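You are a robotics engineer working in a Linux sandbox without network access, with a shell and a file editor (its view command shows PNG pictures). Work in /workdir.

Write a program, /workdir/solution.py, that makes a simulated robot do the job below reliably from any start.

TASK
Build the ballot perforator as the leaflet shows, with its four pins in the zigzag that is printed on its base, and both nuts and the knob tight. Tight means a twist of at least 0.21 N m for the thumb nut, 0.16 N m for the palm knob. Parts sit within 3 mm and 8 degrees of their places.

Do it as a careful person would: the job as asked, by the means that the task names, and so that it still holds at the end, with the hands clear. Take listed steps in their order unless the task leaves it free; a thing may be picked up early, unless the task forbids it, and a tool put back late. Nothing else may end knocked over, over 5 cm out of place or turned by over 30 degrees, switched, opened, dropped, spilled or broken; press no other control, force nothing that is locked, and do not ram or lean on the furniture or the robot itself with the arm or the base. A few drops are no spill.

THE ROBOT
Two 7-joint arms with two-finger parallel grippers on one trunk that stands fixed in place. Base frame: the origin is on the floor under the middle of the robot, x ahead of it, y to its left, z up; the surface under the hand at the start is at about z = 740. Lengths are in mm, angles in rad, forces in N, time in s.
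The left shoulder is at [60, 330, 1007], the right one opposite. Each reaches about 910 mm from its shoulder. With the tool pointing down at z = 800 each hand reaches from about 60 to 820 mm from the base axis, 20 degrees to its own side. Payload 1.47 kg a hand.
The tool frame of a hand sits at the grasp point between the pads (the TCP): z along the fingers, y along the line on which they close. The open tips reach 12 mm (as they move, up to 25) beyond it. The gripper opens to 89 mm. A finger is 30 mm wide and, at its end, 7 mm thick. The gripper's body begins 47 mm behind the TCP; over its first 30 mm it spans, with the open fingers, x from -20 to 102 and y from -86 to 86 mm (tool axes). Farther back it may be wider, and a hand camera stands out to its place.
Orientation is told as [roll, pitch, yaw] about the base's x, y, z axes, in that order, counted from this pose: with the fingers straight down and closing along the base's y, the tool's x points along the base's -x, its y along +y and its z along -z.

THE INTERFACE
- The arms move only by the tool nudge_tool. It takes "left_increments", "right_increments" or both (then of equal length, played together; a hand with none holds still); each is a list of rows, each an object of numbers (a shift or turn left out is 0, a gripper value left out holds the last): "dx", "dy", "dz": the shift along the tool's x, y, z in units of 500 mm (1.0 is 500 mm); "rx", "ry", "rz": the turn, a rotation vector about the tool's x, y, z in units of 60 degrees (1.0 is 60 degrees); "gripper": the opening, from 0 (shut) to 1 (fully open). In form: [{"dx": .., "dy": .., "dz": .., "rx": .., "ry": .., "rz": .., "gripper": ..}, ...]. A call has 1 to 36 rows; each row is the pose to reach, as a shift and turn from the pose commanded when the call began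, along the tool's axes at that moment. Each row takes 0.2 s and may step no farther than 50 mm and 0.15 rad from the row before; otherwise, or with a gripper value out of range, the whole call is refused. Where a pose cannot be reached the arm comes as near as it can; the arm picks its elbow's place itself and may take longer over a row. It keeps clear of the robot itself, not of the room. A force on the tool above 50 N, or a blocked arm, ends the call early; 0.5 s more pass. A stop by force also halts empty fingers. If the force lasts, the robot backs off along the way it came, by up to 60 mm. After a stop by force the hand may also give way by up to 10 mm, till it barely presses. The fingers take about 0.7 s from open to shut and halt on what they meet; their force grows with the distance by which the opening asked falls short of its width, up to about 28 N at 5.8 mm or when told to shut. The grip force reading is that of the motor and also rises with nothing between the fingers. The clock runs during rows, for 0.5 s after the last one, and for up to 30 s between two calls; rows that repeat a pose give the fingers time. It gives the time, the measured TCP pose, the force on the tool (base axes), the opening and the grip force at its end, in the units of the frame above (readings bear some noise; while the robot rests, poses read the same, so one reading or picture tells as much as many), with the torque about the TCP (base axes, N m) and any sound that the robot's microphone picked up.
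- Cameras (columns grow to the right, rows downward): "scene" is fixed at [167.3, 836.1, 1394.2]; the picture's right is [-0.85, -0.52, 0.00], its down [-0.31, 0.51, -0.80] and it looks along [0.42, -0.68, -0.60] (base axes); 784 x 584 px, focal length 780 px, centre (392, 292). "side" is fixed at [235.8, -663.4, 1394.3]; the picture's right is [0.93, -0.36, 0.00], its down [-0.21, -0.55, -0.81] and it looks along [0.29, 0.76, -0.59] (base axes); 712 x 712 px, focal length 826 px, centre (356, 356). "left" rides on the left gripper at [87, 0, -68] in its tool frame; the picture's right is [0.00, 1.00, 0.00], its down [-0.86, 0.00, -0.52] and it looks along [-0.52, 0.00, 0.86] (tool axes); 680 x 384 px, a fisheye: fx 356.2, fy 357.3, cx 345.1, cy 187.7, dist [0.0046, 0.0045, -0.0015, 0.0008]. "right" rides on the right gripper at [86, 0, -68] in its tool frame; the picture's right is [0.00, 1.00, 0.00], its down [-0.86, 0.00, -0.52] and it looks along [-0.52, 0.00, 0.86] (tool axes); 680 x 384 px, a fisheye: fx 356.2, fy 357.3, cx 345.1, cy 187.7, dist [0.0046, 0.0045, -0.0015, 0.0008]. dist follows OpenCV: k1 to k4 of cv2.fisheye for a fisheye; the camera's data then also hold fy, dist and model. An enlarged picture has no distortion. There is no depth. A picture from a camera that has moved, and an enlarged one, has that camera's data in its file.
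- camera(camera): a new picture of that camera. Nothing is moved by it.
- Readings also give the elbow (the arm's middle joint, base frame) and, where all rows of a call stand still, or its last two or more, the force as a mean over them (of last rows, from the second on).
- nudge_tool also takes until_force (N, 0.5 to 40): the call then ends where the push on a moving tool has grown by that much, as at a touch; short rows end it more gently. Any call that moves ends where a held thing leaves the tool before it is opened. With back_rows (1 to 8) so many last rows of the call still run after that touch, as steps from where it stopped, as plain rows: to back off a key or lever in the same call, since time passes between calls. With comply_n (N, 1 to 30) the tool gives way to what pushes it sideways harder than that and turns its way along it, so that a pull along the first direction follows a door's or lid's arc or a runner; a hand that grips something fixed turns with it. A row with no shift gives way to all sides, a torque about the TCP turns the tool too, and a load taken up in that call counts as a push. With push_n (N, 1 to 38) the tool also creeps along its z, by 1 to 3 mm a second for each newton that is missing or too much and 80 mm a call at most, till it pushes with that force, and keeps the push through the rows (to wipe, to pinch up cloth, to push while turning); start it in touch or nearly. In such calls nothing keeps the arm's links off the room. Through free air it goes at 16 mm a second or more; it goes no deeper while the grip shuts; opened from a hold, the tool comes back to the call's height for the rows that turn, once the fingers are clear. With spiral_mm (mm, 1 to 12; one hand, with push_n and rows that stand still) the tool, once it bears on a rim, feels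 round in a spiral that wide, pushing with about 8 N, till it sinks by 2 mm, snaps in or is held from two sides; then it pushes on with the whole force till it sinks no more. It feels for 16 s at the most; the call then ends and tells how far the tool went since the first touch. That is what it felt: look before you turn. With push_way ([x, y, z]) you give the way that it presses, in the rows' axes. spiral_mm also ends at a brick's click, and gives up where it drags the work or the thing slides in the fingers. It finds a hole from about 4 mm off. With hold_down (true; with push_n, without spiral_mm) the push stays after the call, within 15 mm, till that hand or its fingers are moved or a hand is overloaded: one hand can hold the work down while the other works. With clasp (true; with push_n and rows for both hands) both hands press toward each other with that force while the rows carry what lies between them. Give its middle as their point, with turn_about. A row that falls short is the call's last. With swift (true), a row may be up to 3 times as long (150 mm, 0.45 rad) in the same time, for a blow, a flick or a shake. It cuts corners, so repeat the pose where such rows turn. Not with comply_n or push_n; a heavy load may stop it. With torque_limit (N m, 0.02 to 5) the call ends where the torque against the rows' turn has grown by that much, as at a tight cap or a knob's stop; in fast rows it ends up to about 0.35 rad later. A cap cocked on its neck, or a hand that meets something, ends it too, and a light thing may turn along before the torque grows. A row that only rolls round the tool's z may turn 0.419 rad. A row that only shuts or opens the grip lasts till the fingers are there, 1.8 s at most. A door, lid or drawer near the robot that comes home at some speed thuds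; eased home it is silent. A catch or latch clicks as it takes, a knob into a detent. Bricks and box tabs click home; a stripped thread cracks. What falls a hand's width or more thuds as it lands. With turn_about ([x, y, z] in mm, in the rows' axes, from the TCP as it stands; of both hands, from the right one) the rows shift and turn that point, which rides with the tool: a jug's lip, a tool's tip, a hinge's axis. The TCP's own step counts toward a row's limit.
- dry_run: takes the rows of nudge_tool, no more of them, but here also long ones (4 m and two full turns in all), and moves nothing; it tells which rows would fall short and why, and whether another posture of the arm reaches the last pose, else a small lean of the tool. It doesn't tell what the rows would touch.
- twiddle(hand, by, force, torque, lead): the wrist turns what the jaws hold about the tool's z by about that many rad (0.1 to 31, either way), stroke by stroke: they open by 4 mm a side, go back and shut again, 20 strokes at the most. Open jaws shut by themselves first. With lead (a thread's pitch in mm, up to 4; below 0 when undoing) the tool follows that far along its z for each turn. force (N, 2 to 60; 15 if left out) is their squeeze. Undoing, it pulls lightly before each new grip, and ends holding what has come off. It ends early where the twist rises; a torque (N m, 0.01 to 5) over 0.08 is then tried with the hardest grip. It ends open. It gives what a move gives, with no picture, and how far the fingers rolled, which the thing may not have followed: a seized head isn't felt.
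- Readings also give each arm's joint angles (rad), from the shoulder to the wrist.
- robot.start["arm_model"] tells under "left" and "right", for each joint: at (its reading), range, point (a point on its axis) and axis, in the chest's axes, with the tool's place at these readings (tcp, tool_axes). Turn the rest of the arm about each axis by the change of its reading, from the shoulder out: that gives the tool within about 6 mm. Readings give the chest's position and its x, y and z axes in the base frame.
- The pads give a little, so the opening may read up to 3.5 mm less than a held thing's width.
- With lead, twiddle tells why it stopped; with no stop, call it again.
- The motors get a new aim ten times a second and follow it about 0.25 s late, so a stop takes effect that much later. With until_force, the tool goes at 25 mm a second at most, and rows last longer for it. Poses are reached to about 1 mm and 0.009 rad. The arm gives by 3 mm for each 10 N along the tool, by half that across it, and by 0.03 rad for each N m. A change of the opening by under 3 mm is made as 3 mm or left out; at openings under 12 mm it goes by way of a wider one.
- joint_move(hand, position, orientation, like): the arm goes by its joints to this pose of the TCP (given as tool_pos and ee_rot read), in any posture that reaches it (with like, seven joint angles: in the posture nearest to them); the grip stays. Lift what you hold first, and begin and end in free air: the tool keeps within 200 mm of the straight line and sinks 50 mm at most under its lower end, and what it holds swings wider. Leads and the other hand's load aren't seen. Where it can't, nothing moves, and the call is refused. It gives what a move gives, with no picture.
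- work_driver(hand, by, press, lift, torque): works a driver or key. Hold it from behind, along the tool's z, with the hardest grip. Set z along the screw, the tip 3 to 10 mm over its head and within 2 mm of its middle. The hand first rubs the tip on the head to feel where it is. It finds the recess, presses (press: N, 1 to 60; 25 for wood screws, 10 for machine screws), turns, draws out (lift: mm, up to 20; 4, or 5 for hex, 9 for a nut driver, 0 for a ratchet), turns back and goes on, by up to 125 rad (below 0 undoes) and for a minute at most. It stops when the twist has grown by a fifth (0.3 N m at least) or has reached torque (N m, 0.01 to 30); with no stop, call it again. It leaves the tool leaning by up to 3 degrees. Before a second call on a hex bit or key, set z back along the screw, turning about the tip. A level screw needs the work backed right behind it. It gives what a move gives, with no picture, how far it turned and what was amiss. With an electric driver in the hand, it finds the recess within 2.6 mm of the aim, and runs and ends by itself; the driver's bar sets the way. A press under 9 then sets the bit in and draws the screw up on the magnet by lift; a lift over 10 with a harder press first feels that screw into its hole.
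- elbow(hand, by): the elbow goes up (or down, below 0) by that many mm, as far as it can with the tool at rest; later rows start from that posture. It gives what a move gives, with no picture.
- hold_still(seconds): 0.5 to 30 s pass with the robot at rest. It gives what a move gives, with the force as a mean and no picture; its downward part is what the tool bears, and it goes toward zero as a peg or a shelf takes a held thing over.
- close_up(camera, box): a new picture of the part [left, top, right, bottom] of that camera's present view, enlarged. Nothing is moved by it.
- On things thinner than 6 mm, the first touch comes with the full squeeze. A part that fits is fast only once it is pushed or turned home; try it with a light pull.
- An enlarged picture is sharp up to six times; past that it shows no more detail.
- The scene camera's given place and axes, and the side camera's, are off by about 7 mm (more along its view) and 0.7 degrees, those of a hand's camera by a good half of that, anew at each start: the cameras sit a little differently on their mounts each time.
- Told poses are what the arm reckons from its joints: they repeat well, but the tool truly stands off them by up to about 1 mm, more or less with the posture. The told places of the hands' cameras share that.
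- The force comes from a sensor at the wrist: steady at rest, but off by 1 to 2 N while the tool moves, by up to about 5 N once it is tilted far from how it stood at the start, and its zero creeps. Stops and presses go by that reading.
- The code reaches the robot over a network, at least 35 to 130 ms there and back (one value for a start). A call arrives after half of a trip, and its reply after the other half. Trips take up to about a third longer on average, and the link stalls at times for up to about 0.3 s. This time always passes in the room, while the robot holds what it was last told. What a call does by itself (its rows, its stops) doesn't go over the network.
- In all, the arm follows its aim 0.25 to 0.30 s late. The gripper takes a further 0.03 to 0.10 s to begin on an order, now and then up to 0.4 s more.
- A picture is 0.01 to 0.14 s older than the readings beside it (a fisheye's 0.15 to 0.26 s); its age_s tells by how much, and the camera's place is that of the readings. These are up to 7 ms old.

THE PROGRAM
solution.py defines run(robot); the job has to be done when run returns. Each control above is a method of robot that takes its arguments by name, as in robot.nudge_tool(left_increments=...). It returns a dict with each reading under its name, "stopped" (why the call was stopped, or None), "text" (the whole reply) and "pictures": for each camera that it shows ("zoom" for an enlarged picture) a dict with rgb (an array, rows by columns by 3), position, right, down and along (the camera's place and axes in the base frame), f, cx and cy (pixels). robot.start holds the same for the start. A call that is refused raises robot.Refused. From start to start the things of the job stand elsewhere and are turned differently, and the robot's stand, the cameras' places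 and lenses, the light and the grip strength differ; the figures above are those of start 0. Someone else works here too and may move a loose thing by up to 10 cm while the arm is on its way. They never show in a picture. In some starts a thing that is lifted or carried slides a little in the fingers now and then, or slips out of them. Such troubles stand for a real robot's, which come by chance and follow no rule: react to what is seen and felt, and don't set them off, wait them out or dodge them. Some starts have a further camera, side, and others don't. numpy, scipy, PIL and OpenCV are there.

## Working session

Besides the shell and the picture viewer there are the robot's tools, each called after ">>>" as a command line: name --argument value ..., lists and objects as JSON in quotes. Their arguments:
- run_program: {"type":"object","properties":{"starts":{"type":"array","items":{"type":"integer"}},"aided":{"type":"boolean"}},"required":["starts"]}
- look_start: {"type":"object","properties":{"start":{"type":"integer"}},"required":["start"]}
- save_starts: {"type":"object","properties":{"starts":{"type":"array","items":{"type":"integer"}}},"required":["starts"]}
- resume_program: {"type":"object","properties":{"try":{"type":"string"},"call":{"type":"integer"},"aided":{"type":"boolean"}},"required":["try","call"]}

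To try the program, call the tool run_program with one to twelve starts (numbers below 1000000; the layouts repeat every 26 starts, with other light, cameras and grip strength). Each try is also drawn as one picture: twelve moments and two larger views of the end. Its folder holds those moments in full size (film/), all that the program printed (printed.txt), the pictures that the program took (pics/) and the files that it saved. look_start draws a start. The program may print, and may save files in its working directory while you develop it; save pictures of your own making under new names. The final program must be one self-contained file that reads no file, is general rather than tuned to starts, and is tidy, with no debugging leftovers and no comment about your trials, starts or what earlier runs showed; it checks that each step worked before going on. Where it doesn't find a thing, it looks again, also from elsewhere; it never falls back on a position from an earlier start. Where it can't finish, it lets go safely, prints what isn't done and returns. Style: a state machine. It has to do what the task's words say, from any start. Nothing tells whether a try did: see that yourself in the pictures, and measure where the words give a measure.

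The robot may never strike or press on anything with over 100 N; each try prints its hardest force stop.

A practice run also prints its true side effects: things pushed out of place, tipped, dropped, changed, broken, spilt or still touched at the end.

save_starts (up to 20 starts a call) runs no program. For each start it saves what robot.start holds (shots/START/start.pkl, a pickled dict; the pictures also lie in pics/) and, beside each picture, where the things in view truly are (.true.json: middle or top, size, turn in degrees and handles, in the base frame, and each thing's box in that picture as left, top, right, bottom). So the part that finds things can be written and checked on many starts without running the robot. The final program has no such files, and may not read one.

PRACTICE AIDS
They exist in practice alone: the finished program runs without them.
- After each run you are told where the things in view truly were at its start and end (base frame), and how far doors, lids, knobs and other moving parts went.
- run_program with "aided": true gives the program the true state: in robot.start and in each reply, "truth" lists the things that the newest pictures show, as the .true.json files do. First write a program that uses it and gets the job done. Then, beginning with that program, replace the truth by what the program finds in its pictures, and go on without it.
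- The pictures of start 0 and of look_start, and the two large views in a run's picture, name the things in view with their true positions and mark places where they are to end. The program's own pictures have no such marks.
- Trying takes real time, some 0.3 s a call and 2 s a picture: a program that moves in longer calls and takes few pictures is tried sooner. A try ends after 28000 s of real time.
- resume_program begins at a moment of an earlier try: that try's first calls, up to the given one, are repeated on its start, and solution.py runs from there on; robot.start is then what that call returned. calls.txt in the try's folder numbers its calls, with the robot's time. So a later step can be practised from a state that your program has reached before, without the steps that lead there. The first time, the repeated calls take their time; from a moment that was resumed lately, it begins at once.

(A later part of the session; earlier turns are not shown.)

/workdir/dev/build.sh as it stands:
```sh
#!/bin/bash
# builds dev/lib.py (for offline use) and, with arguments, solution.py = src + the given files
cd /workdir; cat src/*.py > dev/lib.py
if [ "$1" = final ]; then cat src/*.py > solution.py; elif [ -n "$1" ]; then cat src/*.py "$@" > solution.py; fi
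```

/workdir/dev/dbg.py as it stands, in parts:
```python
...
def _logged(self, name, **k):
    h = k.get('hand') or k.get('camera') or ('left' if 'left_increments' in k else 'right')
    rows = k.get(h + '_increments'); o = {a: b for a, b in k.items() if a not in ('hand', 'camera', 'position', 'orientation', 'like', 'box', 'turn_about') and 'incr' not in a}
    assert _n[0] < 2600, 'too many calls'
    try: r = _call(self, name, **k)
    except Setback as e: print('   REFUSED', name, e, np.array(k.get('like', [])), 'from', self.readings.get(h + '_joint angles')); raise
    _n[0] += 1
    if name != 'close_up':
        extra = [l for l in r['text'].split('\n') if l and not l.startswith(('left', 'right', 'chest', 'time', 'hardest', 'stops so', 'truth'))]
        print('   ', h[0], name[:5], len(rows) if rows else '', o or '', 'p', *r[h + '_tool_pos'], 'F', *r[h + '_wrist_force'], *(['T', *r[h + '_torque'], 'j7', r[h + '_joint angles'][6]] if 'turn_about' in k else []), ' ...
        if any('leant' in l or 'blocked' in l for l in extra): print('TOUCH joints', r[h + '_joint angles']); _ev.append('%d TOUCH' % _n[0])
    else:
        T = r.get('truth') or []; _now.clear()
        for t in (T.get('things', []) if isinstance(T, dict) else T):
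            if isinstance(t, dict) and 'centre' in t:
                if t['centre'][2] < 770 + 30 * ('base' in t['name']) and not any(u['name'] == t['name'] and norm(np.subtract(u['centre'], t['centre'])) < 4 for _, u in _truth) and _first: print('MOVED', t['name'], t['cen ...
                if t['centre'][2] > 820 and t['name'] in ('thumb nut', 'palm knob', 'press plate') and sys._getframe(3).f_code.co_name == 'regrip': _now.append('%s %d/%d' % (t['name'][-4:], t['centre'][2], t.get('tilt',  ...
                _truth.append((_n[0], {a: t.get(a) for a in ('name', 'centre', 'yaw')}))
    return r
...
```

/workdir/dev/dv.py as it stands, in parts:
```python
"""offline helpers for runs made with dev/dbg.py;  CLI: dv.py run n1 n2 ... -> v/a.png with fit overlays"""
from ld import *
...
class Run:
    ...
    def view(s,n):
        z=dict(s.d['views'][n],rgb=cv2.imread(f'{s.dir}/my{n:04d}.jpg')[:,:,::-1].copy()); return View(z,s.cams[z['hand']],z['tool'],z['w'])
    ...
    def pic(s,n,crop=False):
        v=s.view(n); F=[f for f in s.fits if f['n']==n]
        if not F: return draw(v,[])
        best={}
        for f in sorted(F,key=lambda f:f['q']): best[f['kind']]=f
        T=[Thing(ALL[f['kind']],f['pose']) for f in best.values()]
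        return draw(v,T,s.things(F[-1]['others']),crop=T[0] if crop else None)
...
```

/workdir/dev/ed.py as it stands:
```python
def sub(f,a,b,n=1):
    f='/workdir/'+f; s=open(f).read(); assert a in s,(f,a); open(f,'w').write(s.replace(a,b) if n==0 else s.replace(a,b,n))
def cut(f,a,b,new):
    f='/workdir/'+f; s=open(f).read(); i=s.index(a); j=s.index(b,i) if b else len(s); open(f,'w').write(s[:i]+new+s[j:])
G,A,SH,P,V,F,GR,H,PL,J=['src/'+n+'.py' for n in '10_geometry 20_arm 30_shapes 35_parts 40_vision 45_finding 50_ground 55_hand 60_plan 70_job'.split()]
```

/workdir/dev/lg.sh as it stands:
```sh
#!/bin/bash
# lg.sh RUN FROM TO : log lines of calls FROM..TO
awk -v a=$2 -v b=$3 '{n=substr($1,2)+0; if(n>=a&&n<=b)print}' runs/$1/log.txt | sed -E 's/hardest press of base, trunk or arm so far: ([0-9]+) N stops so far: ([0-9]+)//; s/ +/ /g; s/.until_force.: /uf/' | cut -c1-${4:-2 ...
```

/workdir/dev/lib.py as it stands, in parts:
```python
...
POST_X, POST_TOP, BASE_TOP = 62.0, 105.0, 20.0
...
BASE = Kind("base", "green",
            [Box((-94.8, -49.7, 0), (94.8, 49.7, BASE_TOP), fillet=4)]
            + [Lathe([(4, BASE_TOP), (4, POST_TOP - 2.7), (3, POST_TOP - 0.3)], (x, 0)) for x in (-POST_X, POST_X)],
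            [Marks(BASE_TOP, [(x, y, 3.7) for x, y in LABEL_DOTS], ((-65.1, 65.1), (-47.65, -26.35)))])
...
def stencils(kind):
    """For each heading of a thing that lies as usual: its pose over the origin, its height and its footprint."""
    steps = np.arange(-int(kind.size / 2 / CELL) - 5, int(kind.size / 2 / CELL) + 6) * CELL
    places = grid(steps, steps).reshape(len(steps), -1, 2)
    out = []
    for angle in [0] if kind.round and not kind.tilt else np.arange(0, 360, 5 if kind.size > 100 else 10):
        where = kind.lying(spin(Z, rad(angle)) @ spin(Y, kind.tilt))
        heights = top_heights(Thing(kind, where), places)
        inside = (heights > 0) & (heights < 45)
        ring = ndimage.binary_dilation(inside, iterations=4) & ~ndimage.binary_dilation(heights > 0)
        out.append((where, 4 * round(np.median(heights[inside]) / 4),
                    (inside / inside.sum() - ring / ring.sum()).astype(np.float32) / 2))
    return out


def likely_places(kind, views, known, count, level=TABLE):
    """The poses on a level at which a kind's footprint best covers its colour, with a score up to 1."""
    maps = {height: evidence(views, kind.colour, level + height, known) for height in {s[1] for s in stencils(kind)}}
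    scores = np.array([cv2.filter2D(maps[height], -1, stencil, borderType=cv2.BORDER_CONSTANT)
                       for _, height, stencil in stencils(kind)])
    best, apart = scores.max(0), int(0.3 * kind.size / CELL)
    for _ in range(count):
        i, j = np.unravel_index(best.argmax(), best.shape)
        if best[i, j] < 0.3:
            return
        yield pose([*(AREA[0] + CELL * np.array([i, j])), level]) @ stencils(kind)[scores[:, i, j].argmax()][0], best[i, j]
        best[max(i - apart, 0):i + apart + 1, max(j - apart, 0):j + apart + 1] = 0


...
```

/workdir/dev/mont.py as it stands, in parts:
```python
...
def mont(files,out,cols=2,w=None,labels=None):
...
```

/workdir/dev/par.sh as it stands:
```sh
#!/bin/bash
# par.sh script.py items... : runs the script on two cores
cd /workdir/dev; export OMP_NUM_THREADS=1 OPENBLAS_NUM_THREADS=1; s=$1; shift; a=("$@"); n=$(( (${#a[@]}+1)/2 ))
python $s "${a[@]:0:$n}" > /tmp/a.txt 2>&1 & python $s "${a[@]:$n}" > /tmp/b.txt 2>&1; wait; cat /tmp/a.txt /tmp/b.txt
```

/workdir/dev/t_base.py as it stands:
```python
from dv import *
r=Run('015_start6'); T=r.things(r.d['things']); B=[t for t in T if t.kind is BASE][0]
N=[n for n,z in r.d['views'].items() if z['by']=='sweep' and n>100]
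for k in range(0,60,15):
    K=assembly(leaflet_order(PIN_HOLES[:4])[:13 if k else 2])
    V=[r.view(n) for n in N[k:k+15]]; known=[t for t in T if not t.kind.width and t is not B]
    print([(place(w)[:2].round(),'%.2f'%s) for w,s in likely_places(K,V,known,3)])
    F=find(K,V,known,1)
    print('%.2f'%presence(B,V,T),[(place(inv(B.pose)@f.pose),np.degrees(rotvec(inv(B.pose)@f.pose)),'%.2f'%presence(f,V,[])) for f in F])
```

```bash
cd /workdir/dev; python - <<'E'
from ed import *
sub(F,"inside = (heights > 0) & (heights < 45)","inside = (heights > 0) & (heights < (BASE_TOP + 4 if kind.name == BASE.name else 45))")
sub(F,"if best[i, j] < 0.3:","if best[i, j] < 0.25:")
sub('dev/dbg.py',"if t['centre'][2] < 770 + 30 * ('base' in t['name']) and","if t['centre'][2] < 762 + 40 * ('base' in t['name']) and")
E
./build.sh dev/dbg.py; python t_base.py | head -2; OMP_NUM_THREADS=1 ./par.sh mock.py 13 22; cat > ev.sh <<'E'
#!/bin/bash
# ev.sh RUNPREFIX : events of all starts of a run
for d in /workdir/runs/$1*; do echo "== $(basename $d) $(tail -1 $d/printed.txt)"; grep -E "Setback|MISSING|HUNT|SHOVE|MOVED|TOUCH|REFUSED|Traceback|Error|Not done|passed its limit|left the tool|SNAP|thud|crack" $d/log.txt | sed -E 's/ +/ /g; s/Setback: //; s/the //g; s/ F .*(passed its limit|left tool|thud).*/ \1/; s/\.0,/,/g; s/\.[0-9]+ / /g' | cut -c1-${3:-90} | head -${2:-12} | tr '\n' ';'; echo; done
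E
chmod +x ev.sh
```

```text
[(array([420., 132.]), '0.42'), (array([438., 204.]), '0.26'), (array([708., 138.]), '0.25')]
0.80 [(array([ 1.53, -1.21,  0.6 ]), array([ 0.08, -0.02,  0.43]), '0.82')]
13 filled 13 calls 660 72s relays ['pin83>83', 'nut0>0', 'nob0>0'] strokes 162 [' pin [781.  82.] 9.6']  
22 filled 13 calls 565 58s relays ['pin83>83', 'nut0>0'] strokes 162   
```

>>> run_program --starts '[10,12,13,14,15,16,17,18,19,20,21,22]' --aided true

```text
start 10: the simulator could not run this start; take another

start 12: the simulator could not run this start; take another

start 13: the program did not end by itself; ended at 94 s after 55 calls; force stops 0; side effects: none; picture: runs/021_start13/film.png
truly, at the start (base frame, mm): perforator base middle [486.0, 187.0, 792.0], turned 43.0 degrees; die plate middle [474.0, 384.0, 750.0], turned -65.0 degrees; guide plate middle [659.0, 484.0, 755.0], turned 101.0 degrees; pin plate middle [430.0, -157.0, 744.0], turned -88.0 degrees; press plate middle [669.0, -163.0, 760.0], turned 88.0 degrees; marking pin middle [636.0, 174.0, 745.0], turned -147.0 degrees; marking pin middle [446.0, 23.0, 745.0], turned -26.0 degrees; marking pin middle [781.0, 82.0, 745.0], turned 20.0 degrees; marking pin middle [681.0, 73.0, 745.0], turned 14.0 degrees; buffer sleeve middle [657.0, 301.0, 750.0], turned -35.0 degrees; buffer sleeve middle [740.0, 427.0, 750.0], turned -124.0 degrees; thumb nut middle [567.0, 5.0, 747.0], turned -172.0 degrees; thumb nut middle [724.0, 8.0, 747.0], turned -59.0 degrees; palm knob middle [757.0, -89.0, 756.0], turned 52.0 degrees; plate rest middle [590.0, 419.0, 746.0], turned -87.0 degrees; plate rest middle [614.0, -115.0, 746.0], turned -98.0 degrees
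truly, at the end (base frame, mm): perforator base middle [486.0, 187.0, 792.0], turned 43.0 degrees; die plate middle [474.0, 384.0, 750.0], turned -65.0 degrees; guide plate middle [659.0, 484.0, 755.0], turned 101.0 degrees; pin plate middle [430.0, -157.0, 744.0], turned -88.0 degrees; press plate middle [669.0, -163.0, 760.0], turned 88.0 degrees; marking pin middle [636.0, 174.0, 745.0], turned -147.0 degrees; marking pin middle [446.0, 23.0, 745.0], turned -26.0 degrees; marking pin middle [781.0, 82.0, 745.0], turned 20.0 degrees; marking pin middle [681.0, 73.0, 745.0], turned 14.0 degrees; buffer sleeve middle [657.0, 301.0, 750.0], turned -35.0 degrees; buffer sleeve middle [740.0, 427.0, 750.0], turned -124.0 degrees; thumb nut middle [567.0, 5.0, 747.0], turned -172.0 degrees; thumb nut middle [724.0, 8.0, 747.0], turned -59.0 degrees; palm knob middle [757.0, -89.0, 756.0], turned 52.0 degrees; plate rest middle [590.0, 419.0, 746.0], turned -87.0 degrees; pin block middle [730.0, 140.0, 755.0], turned -90.0 degrees

start 14: the simulator could not run this start; take another

start 15: the program did not end by itself; ended at 98 s after 55 calls; force stops 0; side effects: none; picture: runs/021_start15/film.png
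truly, at the start (base frame, mm): perforator base middle [489.0, 99.0, 792.0], turned 98.0 degrees; die plate middle [392.0, 363.0, 751.0], turned -150.0 degrees; guide plate middle [540.0, 359.0, 757.0], turned -89.0 degrees; pin plate middle [472.0, -102.0, 750.0], turned -62.0 degrees; press plate middle [803.0, -143.0, 750.0], turned 14.0 degrees; marking pin middle [665.0, 165.0, 745.0], turned -59.0 degrees; marking pin middle [739.0, 402.0, 745.0], turned -42.0 degrees; marking pin middle [691.0, 340.0, 745.0], turned -97.0 degrees; marking pin middle [680.0, 42.0, 745.0], turned 8.0 degrees; buffer sleeve middle [590.0, 155.0, 750.0], turned 95.0 degrees; buffer sleeve middle [884.0, 420.0, 750.0], turned -165.0 degrees; thumb nut middle [615.0, 52.0, 747.0], turned -60.0 degrees; thumb nut middle [846.0, -223.0, 747.0], turned 170.0 degrees; palm knob middle [614.0, -224.0, 756.0], turned -173.0 degrees; plate rest middle [495.0, 358.0, 746.0], turned -89.0 degrees; plate rest middle [595.0, -95.0, 746.0], turned -90.0 degrees
truly, at the end (base frame, mm): perforator base middle [489.0, 99.0, 792.0], turned 98.0 degrees; die plate middle [392.0, 363.0, 751.0], turned -150.0 degrees; guide plate middle [540.0, 359.0, 757.0], turned -89.0 degrees; pin plate middle [472.0, -102.0, 750.0], turned -62.0 degrees; press plate middle [803.0, -143.0, 750.0], turned 14.0 degrees; marking pin middle [665.0, 165.0, 745.0], turned -59.0 degrees; marking pin middle [739.0, 402.0, 745.0], turned -42.0 degrees; marking pin middle [691.0, 340.0, 745.0], turned -97.0 degrees; marking pin middle [680.0, 42.0, 745.0], turned 8.0 degrees; buffer sleeve middle [590.0, 155.0, 750.0], turned 95.0 degrees; buffer sleeve middle [884.0, 420.0, 750.0], turned -165.0 degrees; thumb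 nut middle [615.0, 52.0, 747.0], turned -60.0 degrees; thumb nut middle [846.0, -223.0, 747.0], turned 170.0 degrees; palm knob middle [614.0, -224.0, 756.0], turned -173.0 degrees; plate rest middle [595.0, -95.0, 746.0], turned -90.0 degrees; plate rest middle [495.0, 358.0, 746.0], turned -89.0 degrees

start 16: the simulator could not run this start; take another

start 17: the program ran to its end; ended at 3516 s after 1389 calls; force stops 0; side effects: none; picture: runs/021_start17/film.png
truly, at the start (base frame, mm): perforator base middle [595.0, 140.0, 792.0], turned -90.0 degrees; die plate middle [468.0, 448.0, 744.0], turned -100.0 degrees; guide plate middle [663.0, 341.0, 757.0], turned -99.0 degrees; pin plate middle [501.0, -50.0, 753.0], turned 54.0 degrees; press plate middle [689.0, -222.0, 757.0], turned 107.0 degrees; marking pin middle [624.0, 469.0, 745.0], turned -170.0 degrees; marking pin middle [507.0, 73.0, 745.0], turned -63.0 degrees; marking pin middle [784.0, -208.0, 745.0], turned 12.0 degrees; marking pin middle [672.0, 60.0, 745.0], turned 159.0 degrees; buffer sleeve middle [481.0, 161.0, 750.0], turned 43.0 degrees; buffer sleeve middle [683.0, 220.0, 750.0], turned -156.0 degrees; thumb nut middle [779.0, -97.0, 747.0], turned -15.0 degrees; thumb nut middle [352.0, -93.0, 747.0], turned -32.0 degrees; palm knob middle [885.0, -210.0, 756.0], turned -87.0 degrees; plate rest middle [618.0, 348.0, 746.0], turned -99.0 degrees; plate rest middle [588.0, -91.0, 746.0], turned -92.0 degrees
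truly, at the end (base frame, mm): perforator base middle [595.0, 140.0, 792.0], turned -90.0 degrees; die plate middle [595.0, 139.0, 764.0], turned -90.0 degrees; guide plate middle [595.0, 139.0, 773.0], turned -90.0 degrees; pin plate middle [596.0, 139.0, 802.0], turned 90.0 degrees; press plate middle [722.0, -184.0, 750.0], turned 120.0 degrees; marking pin middle [581.0, 106.0, 795.0], turned 136.0 degrees; marking pin middle [582.0, 150.0, 795.0], turned 67.0 degrees; marking pin middle [610.0, 172.0, 795.0], turned 104.0 degrees; marking pin middle [610.0, 129.0, 795.0], turned 46.0 degrees; buffer sleeve middle [595.0, 201.0, 788.0], turned 75.0 degrees; buffer sleeve middle [595.0, 77.0, 788.0], turned -165.0 degrees; thumb nut middle [779.0, -97.0, 747.0], turned -15.0 degrees; thumb nut middle [352.0, -93.0, 747.0], turned -32.0 degrees; palm knob middle [885.0, -210.0, 756.0], turned -87.0 degrees
filled 9 real 4955 cpu 1068 events 2

start 18: the simulator could not run this start; take another

start 19: the simulator could not run this start; take another

start 20: the program ran to its end; ended at 2429 s after 1145 calls; force stops 0; side effects: none; picture: runs/021_start20/film.png
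truly, at the start (base frame, mm): perforator base middle [503.0, 155.0, 792.0], turned 170.0 degrees; die plate middle [526.0, 407.0, 756.0], turned -96.0 degrees; guide plate middle [635.0, 445.0, 754.0], turned 57.0 degrees; pin plate middle [446.0, 26.0, 752.0], turned -162.0 degrees; press plate middle [507.0, -150.0, 758.0], turned 128.0 degrees; marking pin middle [636.0, 204.0, 745.0], turned 21.0 degrees; marking pin middle [772.0, 424.0, 745.0], turned -3.0 degrees; marking pin middle [828.0, -185.0, 745.0], turned -83.0 degrees; marking pin middle [587.0, 273.0, 745.0], turned -78.0 degrees; buffer sleeve middle [464.0, 259.0, 750.0], turned 89.0 degrees; buffer sleeve middle [729.0, 354.0, 750.0], turned -66.0 degrees; thumb nut middle [639.0, 114.0, 747.0], turned 168.0 degrees; thumb nut middle [727.0, -216.0, 747.0], turned 39.0 degrees; palm knob middle [748.0, -3.0, 756.0], turned 55.0 degrees; plate rest middle [576.0, 380.0, 746.0], turned -99.0 degrees; plate rest middle [540.0, -42.0, 746.0], turned -107.0 degrees
truly, at the end (base frame, mm): perforator base middle [503.0, 155.0, 792.0], turned 170.0 degrees; die plate middle [503.0, 155.0, 764.0], turned 170.0 degrees; guide plate middle [504.0, 154.0, 773.0], turned -10.0 degrees; pin plate middle [504.0, 155.0, 802.0], turned -10.0 degrees; press plate middle [503.0, 156.0, 828.0], turned 170.0 degrees; marking pin middle [474.0, 174.0, 795.0], turned -32.0 degrees; marking pin middle [517.0, 166.0, 795.0], turned -20.0 degrees; marking pin middle [534.0, 135.0, 795.0], turned 131.0 degrees; marking pin middle [490.0, 142.0, 795.0], turned -106.0 degrees; buffer sleeve middle [442.0, 166.0, 788.0], turned -77.0 degrees; buffer sleeve middle [565.0, 144.0, 788.0], turned -77.0 degrees; thumb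 nut middle [564.0, 144.0, 834.0], turned 105.0 degrees; thumb nut middle [442.0, 166.0, 835.0], turned -129.0 degrees; palm knob middle [503.0, 156.0, 844.0], turned -122.0 degrees
filled 13 real 4725 cpu 297 events 5

start 21: the program ran to its end; ended at 2146 s after 981 calls; force stops 0; side effects: none; picture: runs/021_start21/film.png
truly, at the start (base frame, mm): perforator base middle [595.0, 100.0, 792.0], turned -90.0 degrees; die plate middle [609.0, 461.0, 756.0], turned -136.0 degrees; guide plate middle [389.0, 409.0, 745.0], turned -92.0 degrees; pin plate middle [509.0, -118.0, 751.0], turned -74.0 degrees; press plate middle [640.0, -104.0, 762.0], turned -88.0 degrees; marking pin middle [420.0, 121.0, 745.0], turned 65.0 degrees; marking pin middle [773.0, 394.0, 745.0], turned -4.0 degrees; marking pin middle [452.0, 46.0, 745.0], turned -174.0 degrees; marking pin middle [770.0, 13.0, 745.0], turned -131.0 degrees; buffer sleeve middle [578.0, 268.0, 750.0], turned 10.0 degrees; buffer sleeve middle [653.0, 225.0, 750.0], turned 159.0 degrees; thumb nut middle [737.0, -120.0, 747.0], turned 159.0 degrees; thumb nut middle [712.0, -35.0, 747.0], turned -178.0 degrees; palm knob middle [824.0, -180.0, 756.0], turned -45.0 degrees; plate rest middle [595.0, -106.0, 746.0], turned -88.0 degrees; plate rest middle [602.0, 391.0, 746.0], turned -71.0 degrees
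truly, at the end (base frame, mm): perforator base middle [595.0, 100.0, 792.0], turned -90.0 degrees; die plate middle [595.0, 100.0, 764.0], turned -90.0 degrees; guide plate middle [595.0, 100.0, 773.0], turned -90.0 degrees; pin plate middle [595.0, 100.0, 802.0], turned 90.0 degrees; press plate middle [594.0, 100.0, 828.0], turned -90.0 degrees; marking pin middle [582.0, 66.0, 795.0], turned 74.0 degrees; marking pin middle [609.0, 88.0, 795.0], turned 166.0 degrees; marking pin middle [581.0, 110.0, 795.0], turned 67.0 degrees; marking pin middle [609.0, 132.0, 795.0], turned 14.0 degrees; buffer sleeve middle [595.0, 162.0, 788.0], turned 12.0 degrees; buffer sleeve middle [595.0, 39.0, 788.0], turned -29.0 degrees; thumb nut middle [595.0, 38.0, 835.0], turned 46.0 degrees; thumb nut middle [594.0, 162.0, 834.0], turned 39.0 degrees; palm knob middle [594.0, 100.0, 844.0], turned 35.0 degrees
filled 13 real 4099 cpu 325 events 6

start 22: the program ran to its end; ended at 2742 s after 1404 calls; force stops 0; side effects: none; picture: runs/021_start22/film.png
truly, at the start (base frame, mm): perforator base middle [584.0, 135.0, 792.0], turned -84.0 degrees; die plate middle [508.0, 419.0, 756.0], turned -91.0 degrees; guide plate middle [709.0, 474.0, 745.0], turned -101.0 degrees; pin plate middle [443.0, -199.0, 744.0], turned -159.0 degrees; press plate middle [611.0, -60.0, 760.0], turned 166.0 degrees; marking pin middle [696.0, 339.0, 745.0], turned -156.0 degrees; marking pin middle [682.0, 130.0, 745.0], turned -44.0 degrees; marking pin middle [517.0, 268.0, 745.0], turned 114.0 degrees; marking pin middle [409.0, 27.0, 745.0], turned -62.0 degrees; buffer sleeve middle [412.0, 285.0, 750.0], turned -35.0 degrees; buffer sleeve middle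 [579.0, 273.0, 750.0], turned 123.0 degrees; thumb nut middle [784.0, -35.0, 747.0], turned 22.0 degrees; thumb nut middle [589.0, -248.0, 747.0], turned -118.0 degrees; palm knob middle [752.0, -153.0, 756.0], turned -65.0 degrees; plate rest middle [612.0, -99.0, 746.0], turned -79.0 degrees; plate rest middle [553.0, 419.0, 746.0], turned -91.0 degrees
truly, at the end (base frame, mm): perforator base middle [584.0, 135.0, 792.0], turned -85.0 degrees; die plate middle [584.0, 135.0, 764.0], turned -85.0 degrees; guide plate middle [584.0, 135.0, 773.0], turned -85.0 degrees; pin plate middle [584.0, 134.0, 802.0], turned -85.0 degrees; press plate middle [584.0, 135.0, 828.0], turned -85.0 degrees; marking pin middle [573.0, 100.0, 795.0], turned 127.0 degrees; marking pin middle [595.0, 169.0, 795.0], turned 99.0 degrees; marking pin middle [599.0, 125.0, 795.0], turned 170.0 degrees; marking pin middle [569.0, 144.0, 795.0], turned 53.0 degrees; buffer sleeve middle [578.0, 196.0, 788.0], turned -35.0 degrees; buffer sleeve middle [589.0, 73.0, 788.0], turned 84.0 degrees; thumb nut middle [578.0, 196.0, 834.0], turned -49.0 degrees; thumb nut middle [590.0, 73.0, 835.0], turned 33.0 degrees; palm knob middle [584.0, 135.0, 844.0], turned 61.0 degrees; plate rest middle [553.0, 419.0, 746.0], turned -91.0 degrees
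filled 13 real 6263 cpu 247 events 2
```

```bash
cd /workdir; free -m; cat /sys/fs/cgroup/memory.max /sys/fs/cgroup/memory.peak /sys/fs/cgroup/memory.events 2>/dev/null | tr '\n' ' '; ls -d runs/021*; for s in 13 15; do tail -2 runs/021_start$s/printed.txt; tail -1 runs/021_start$s/log.txt; done; dev/ev.sh 021 22
```

```text
               total        used        free      shared  buff/cache   available
Mem:            3984         351        3463          13         399        3633
Swap:              0           0           0
runs/021_start10
runs/021_start12
runs/021_start13
runs/021_start14
runs/021_start15
runs/021_start16
runs/021_start17
runs/021_start18
runs/021_start19
runs/021_start20
runs/021_start21
runs/021_start22
#55 [0.24 0.15 0.15 0.18]
#55 [0.14 0.13 0.14 0.17]
== 021_start10 

== 021_start12 

== 021_start13 

== 021_start14 

== 021_start15 

== 021_start16 

== 021_start17 filled 9 real 4955 cpu 1068 events 2
#266 MOVED marking pin [450, 62, 745.0] 130.0;#274 HUNT marking pin 0 [449 61 745.84] tilt 83;#326 HUNT marking pin 0 [ 783 -208 744.45] tilt 83;#547 r nudge 3 p 692 -233 804 left tool;#547 press plate is not in fingers.;#598 HUNT press plate 0 [ 689 -221 744.96] tilt 175;#610 HUNT press plate 0 [ 689 -221 744.94] tilt 175;#610 SHOVE press plate [ 689 -221 744.94] 11 [-9 33 0. ];#621 MOVED press plate [684, -201, 758.0] 106.0;#667 HUNT press plate 0 [ 683 -200 746.15] tilt 174;#679 HUNT press plate 0 [ 682 -201 745.96] tilt 174;#679 SHOVE press plate [ 682 -201 745.96] 11 [ 25 -24 0. ];#689 MOVED press plate [694, -207, 757.0] 103.0;#735 HUNT press plate 0 [ 691 -208 745.37] tilt 172;#747 HUNT press plate 0 [ 691 -208 745.33] tilt 171;#747 SHOVE press plate [ 691 -208 745.33] 11 [25 24. 0. ];#758 MOVED press plate [709, -199, 750.0] 105.0;#804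 HUNT press plate 0 [ 709 -199 738.45] tilt 180;#816 HUNT press plate 0 [ 709 -199 738.59] tilt 179;#816 SHOVE press plate [ 709 -199 738.59] 10 [ 7 27 0. ];#827 MOVED press plate [714, -196, 750.0] 109.0;#873 HUNT press plate 0 [ 714 -196 738.43] tilt 180;
== 021_start18 

== 021_start19 

== 021_start20 filled 13 real 4725 cpu 297 events 5
#138 l nudge 3 p 464 260 804 left tool;#138 buffer sleeve is not in fingers.;#142 MOVED buffer sleeve [440, 250, 750.0] 120.0;#187 HUNT buffer sleeve 0 [440 249 749.84] tilt 91;#202 REFUSED joint_move joint_move was refused: it found no way there; nothing moved [ 1 0;#202 joint_move was refused: it found no way there; nothing moved.;#203 REFUSED joint_move joint_move was refused: it found no way there; nothing moved [ 1 0;#203 REFUSED joint_move joint_move was refused: it found no way there; nothing moved [ 0 0;#203 joint_move was refused: it found no way there; nothing moved.;#217 MOVED buffer sleeve [397, -213, 750.0] 20.0;#225 HUNT buffer sleeve 0 [ 397 -213 749.94] tilt 0;#277 buffer sleeve is not in fingers.;#281 l nudge 1 p 420 518 988 thud;#282 MOVED buffer sleeve [482, 513, 750.0] 84.0;#329 HUNT buffer sleeve 0 [482 512 749.77] tilt 91;#392 l nudge 1 p 559 267 765 left tool;#394 grip has missed marking pin.;#398 MOVED marking pin [496, 239, 745.0] 106.0;#445 HUNT marking pin 0 [496 238 744.57] tilt 83;#560 MOVED marking pin [390, 19, 745.0] 74.0;#1060 MOVED palm knob [392, 20, 756.0] -69.0;
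== 021_start21 filled 13 real 4099 cpu 325 events 6
#86 MOVED guide plate [367, 459, 745.0] -90.0;#86 guide plate is not where it was.;#136 HUNT guide plate 0 [367 458 744 ] tilt 0;#171 buffer sleeve is not in fingers.;#172 l nudge 4 p 653 224 805 left tool;#172 left arm was stopped on its way.;#226 HUNT buffer sleeve 0 [636 288 748.94] tilt 179;#260 REFUSED joint_move joint_move was refused: it found no way there; nothing moved [-0 0;#260 joint_move was refused: it found no way there; nothing moved.;#274 MOVED buffer sleeve [450, 216, 750.0] -170.0;#282 HUNT buffer sleeve 0 [450 216 749 ] tilt 90;#448 REFUSED joint_move joint_move was refused: it found no way there; nothing moved [ 0 0;#448 joint_move was refused: it found no way there; nothing moved.;#601 MOVED thumb nut [450, 60, 747.0] -159.0;#825 r nudge 3 p 830 -178 813 left tool;#825 palm knob is not in fingers.;#831 MOVED palm knob [817, -189, 756.0] -85.0;#877 HUNT palm knob 0 [ 817 -188 756.47] tilt 3;#896 MOVED palm knob [431, 60, 756.0] 35.0;
== 021_start22 filled 13 real 6263 cpu 247 events 2
#203 grip has missed pin plate.;#208 MOVED pin plate [378, -159, 744.0] -156.0;#253 HUNT pin plate 0 [ 378 -159 743.71] tilt 0;#391 MOVED marking pin [432, 58, 745.0] -50.0;#445 marking pin does not go in.;#461 MOVED marking pin [426, 61, 745.0] 67.0;#621 MOVED thumb nut [449, 61, 747.0] -58.0;
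```

```bash
cd /workdir
dev/lg.sh 021_start17 537 547 130 | grep -v "^#5[0-9]* [a-z]*$"; echo; dev/lg.sh 021_start21 166 172 130; echo; dev/lg.sh 021_start20 270 277 130; echo; grep -h REFUSED runs/021*/log.txt | sed 's/.*moved//; s/  */ /g'; echo; dev/lg.sh 021_start22 405 425 110 | grep -v "^#4[0-9]* [a-z]*$"; cd dev; python dv.py 021_start20 187 185; python - <<'E'
from dv import *
r=Run('021_start17'); a=Run('021_start20'); b=Run('021_start22')
near=lambda r,n:min(r.d['views'],key=lambda k:abs(k-n))
mont([r.pic(near(r,541)),r.pic(near(r,598)),a.view(187).rgb[:,:,::-1].copy(),a.view(near(a,183)).rgb[:,:,::-1].copy(),a.view(near(a,329)).rgb[:,:,::-1].copy(),*[b.pic(n) for n in b.d['views'] if 400<n<425]],'/workdir/v/a.png',4,400)
E
```

```text
#537 l joint p 269.6 530.3 1059.6 F -1.0 0.1 0.1 w 88.9 0.0
#538 r nudge 1 p 270.7 -530.1 1060.1 F 0.6 -0.5 -0.4 w 63.8 0.0
#539 r joint p 521.0 -468.5 1054.6 F 0.7 -0.7 -0.4 w 63.8 0.2
#540 r joint p 696.2 -235.9 923.2 F 0.7 -0.1 -0.3 w 63.8 0.0
#541 r nudge 3 p 695.4 -236.4 823.2 F 0.6 -0.6 -0.3 w 63.8 0.1
#542 fit press plate q 0.85 [-0.04 -0.01 -0.18] [-1.54 0.2 0.02]
#543 r nudge 1 p 694.0 -236.1 808.3 F 0.3 -0.6 -0.4 w 63.8 0.1
#544 r nudge 8 {uf6} p 693.1 -233.1 772.5 F 0.3 -0.7 -0.1 w 63.8 0.0
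#545 r nudge 4 {uf4} p 692.9 -233.3 768.2 F 0.5 -0.5 -0.5 w 63.8 0.2
#546 r nudge 1 p 693.2 -233.3 768.6 F 0.6 -0.5 -0.2 w 52.1 27.5
#547 r nudge 3 p 692.9 -233.2 804.0 F 0.8 -0.6 -0.2 w 0.0 18.1 stopped in row 3 (right hand): the held thing left the tool; the co
#547 Setback: the press plate is not in the fingers.

#166 fit buffer sleeve q 0.81 [-0.94 0.49 -0.02] [-0. -0. 0.]
#166 pick
#167 l nudge 1 p 653.1 224.9 810.5 F 0.1 0.2 0.2 w 31.5 0.0
#168 l nudge 8 {uf6} p 652.7 224.9 774.2 F 0.1 0.2 0.3 w 31.5 0.0
#169 l nudge 4 {uf4} p 653.0 224.8 769.5 F 0.3 0.2 0.5 w 31.5 0.1
#170 l nudge 1 p 653.2 224.7 769.9 F 0.3 0.2 0.6 w 20.1 28.1
#171 l nudge 3 p 653.3 225.1 805.1 F 0.2 0.2 0.1 w 11.8 2.1
#171 Setback: the buffer sleeve is not in the fingers.
#171 recover
#171 search
#172 l nudge 4 p 653.1 224.8 805.9 F 0.2 0.1 0.1 w 0.0 22.7 stopped in row 1 (left hand): the held thing left the tool; the comman
#172 Setback: the left arm was stopped on its way.
#172 recover
#172 search

#270 l joint p 398.2 -212.3 924.3 F 0.1 -0.2 0.5 w 31.4 0.1
#271 l nudge 3 p 398.0 -213.4 823.8 F 0.0 -0.2 0.3 w 31.4 0.1
#272 fit buffer sleeve q 0.85 [ 0.09 -0.02 -0. ] [ 0. -0. -0.]
#272 pick
#273 l nudge 3 p 397.9 -213.7 808.8 F 0.1 -0.3 0.5 w 31.4 0.0
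#274 l nudge 8 {uf6} p 397.3 -213.5 773.1 F 0.3 -0.3 0.5 w 31.4 0.1
#275 l nudge 4 {uf4} p 397.5 -213.6 768.6 F 0.2 -0.1 0.6 w 31.4 0.0
#276 l nudge 1 p 397.6 -213.8 768.9 F 0.1 -0.3 0.7 w 20.0 27.9
#277 l nudge 3 p 397.4 -213.9 804.2 F 0.1 -0.3 0.2 w 20.0 0.4
#277 Setback: the buffer sleeve is not in the fingers.
#277 recover
#277 search

 [ 1.63 0.83 -0.42 1.45 -1.09 1.46 2.2 ] from [1.508, 0.618, -0.314, 1.4, -0.946, 1.41, 1.407]
 [ 1.16 0.8 0.26 1.42 -1.4 1.74 1.83] from [1.508, 0.618, -0.314, 1.4, -0.946, 1.41, 1.407]
 [ 0.82 0.98 0.84 1.44 -1.85 2.06 2.25] from [1.508, 0.618, -0.314, 1.4, -0.946, 1.41, 1.407]
 [-0.4 0.45 0.21 1.87 0.71 1.72 -2.5 ] from [-0.168, 0.569, 0.038, 1.426, 0.499, 1.405, 1.026]
 [ 0.79 0.52 0.02 2.11 1.33 -0.99 -0.55] from [0.642, 0.745, -0.112, 1.449, 0.803, 0.079, 1.114]

#405 fit pin plate q 0.88 [ 0.38 0.59 -0.15] [ 0.02 -0.01 -0.2 ]
#406 l nudge 1 p 602.1 147.3 868.1 F -0.6 -0.1 0.0 w 12.4 20.7
#407 fit marking pin q 0.84 [-0.12 0. -0.3 ] [ 0.02 -0.7 0.02]
#408 l nudge 8 {uf6} p 603.1 147.9 853.9 F -0.5 0.1 2.6 w 12.4 21.2
#409 l nudge 7 p 603.6 147.5 853.0 F -1.3 -0.5 10.2 w 12.4 21.2
#410 l nudge 4 p 603.7 147.3 852.9 F -1.0 0.5 8.9 w 12.4 20.8
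#411 l nudge 4 p 603.8 147.2 852.9 F -0.8 0.3 8.8 w 12.4 20.8
#412 l nudge 4 p 603.8 147.1 852.8 F -0.5 0.4 8.8 w 12.4 21.3
#413 l nudge 4 p 604.1 147.2 852.8 F -1.3 -0.5 9.2 w 12.4 20.7
#414 l nudge 4 p 604.2 147.7 852.8 F -0.9 -0.5 8.7 w 12.4 21.4
#415 l nudge 4 p 603.9 148.1 852.3 F -0.3 -0.2 8.3 w 12.4 21.3
#416 l nudge 4 p 603.9 148.1 852.3 F -0.3 0.0 8.3 w 12.4 20.6
#417 l nudge 4 p 603.6 148.0 852.2 F 0.3 0.4 8.2 w 12.4 20.8
#418 l nudge 4 p 603.6 148.0 852.2 F 0.3 0.4 8.2 w 12.4 21.0
#419 l nudge 4 p 603.7 147.7 852.1 F -0.2 1.3 8.5 w 12.4 21.3
#420 l nudge 4 p 603.8 147.3 852.3 F -0.4 1.7 9.0 w 12.4 20.5
#421 l nudge 4 p 604.0 147.3 852.3 F -1.1 0.8 9.2 w 12.4 21.0
#422 l nudge 4 p 604.7 147.2 852.1 F -1.4 0.4 9.3 w 12.4 21.3
#423 l nudge 4 p 604.7 147.4 852.1 F -1.5 -0.7 7.7 w 12.4 20.6
#424 l nudge 4 p 603.8 148.8 851.9 F -0.9 0.4 7.0 w 12.4 20.5
#425 l nudge 4 p 603.6 149.0 851.8 F -0.6 0.4 7.1 w 12.4 21.2
```

View /workdir/v/a.png

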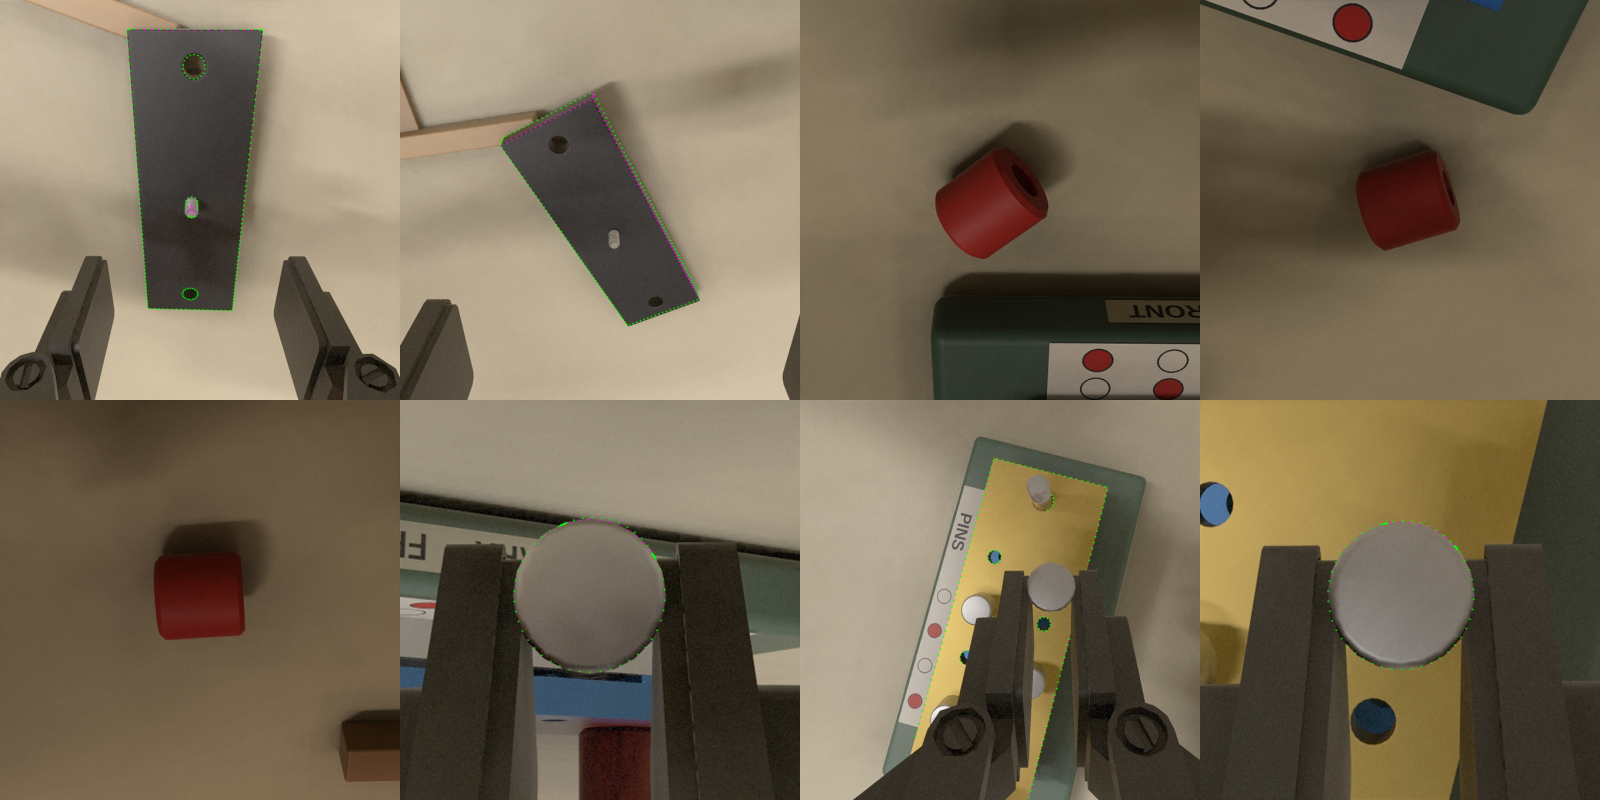

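```bash
cd /workdir && wc src/*.py && ls && free -m
```

```text
   17   115   665 src/00_head.py
   85   293  2351 src/10_geometry.py
   84   636  5074 src/20_arm.py
  114   825  6020 src/30_shapes.py
  105   759  5412 src/35_parts.py
  210  1404 11028 src/40_vision.py
  207  1402 10736 src/45_finding.py
   79   530  4456 src/50_ground.py
  230  1214 11229 src/55_hand.py
  228  1792 12851 src/60_plan.py
  568  2988 27749 src/70_job.py
 1927 11958 97571 total
dev
pics
runs
shots
solution.py
src
start0
v
               total        used        free      shared  buff/cache   available
Mem:            3984         356        3373          13         485        3628
Swap:              0           0           0
```

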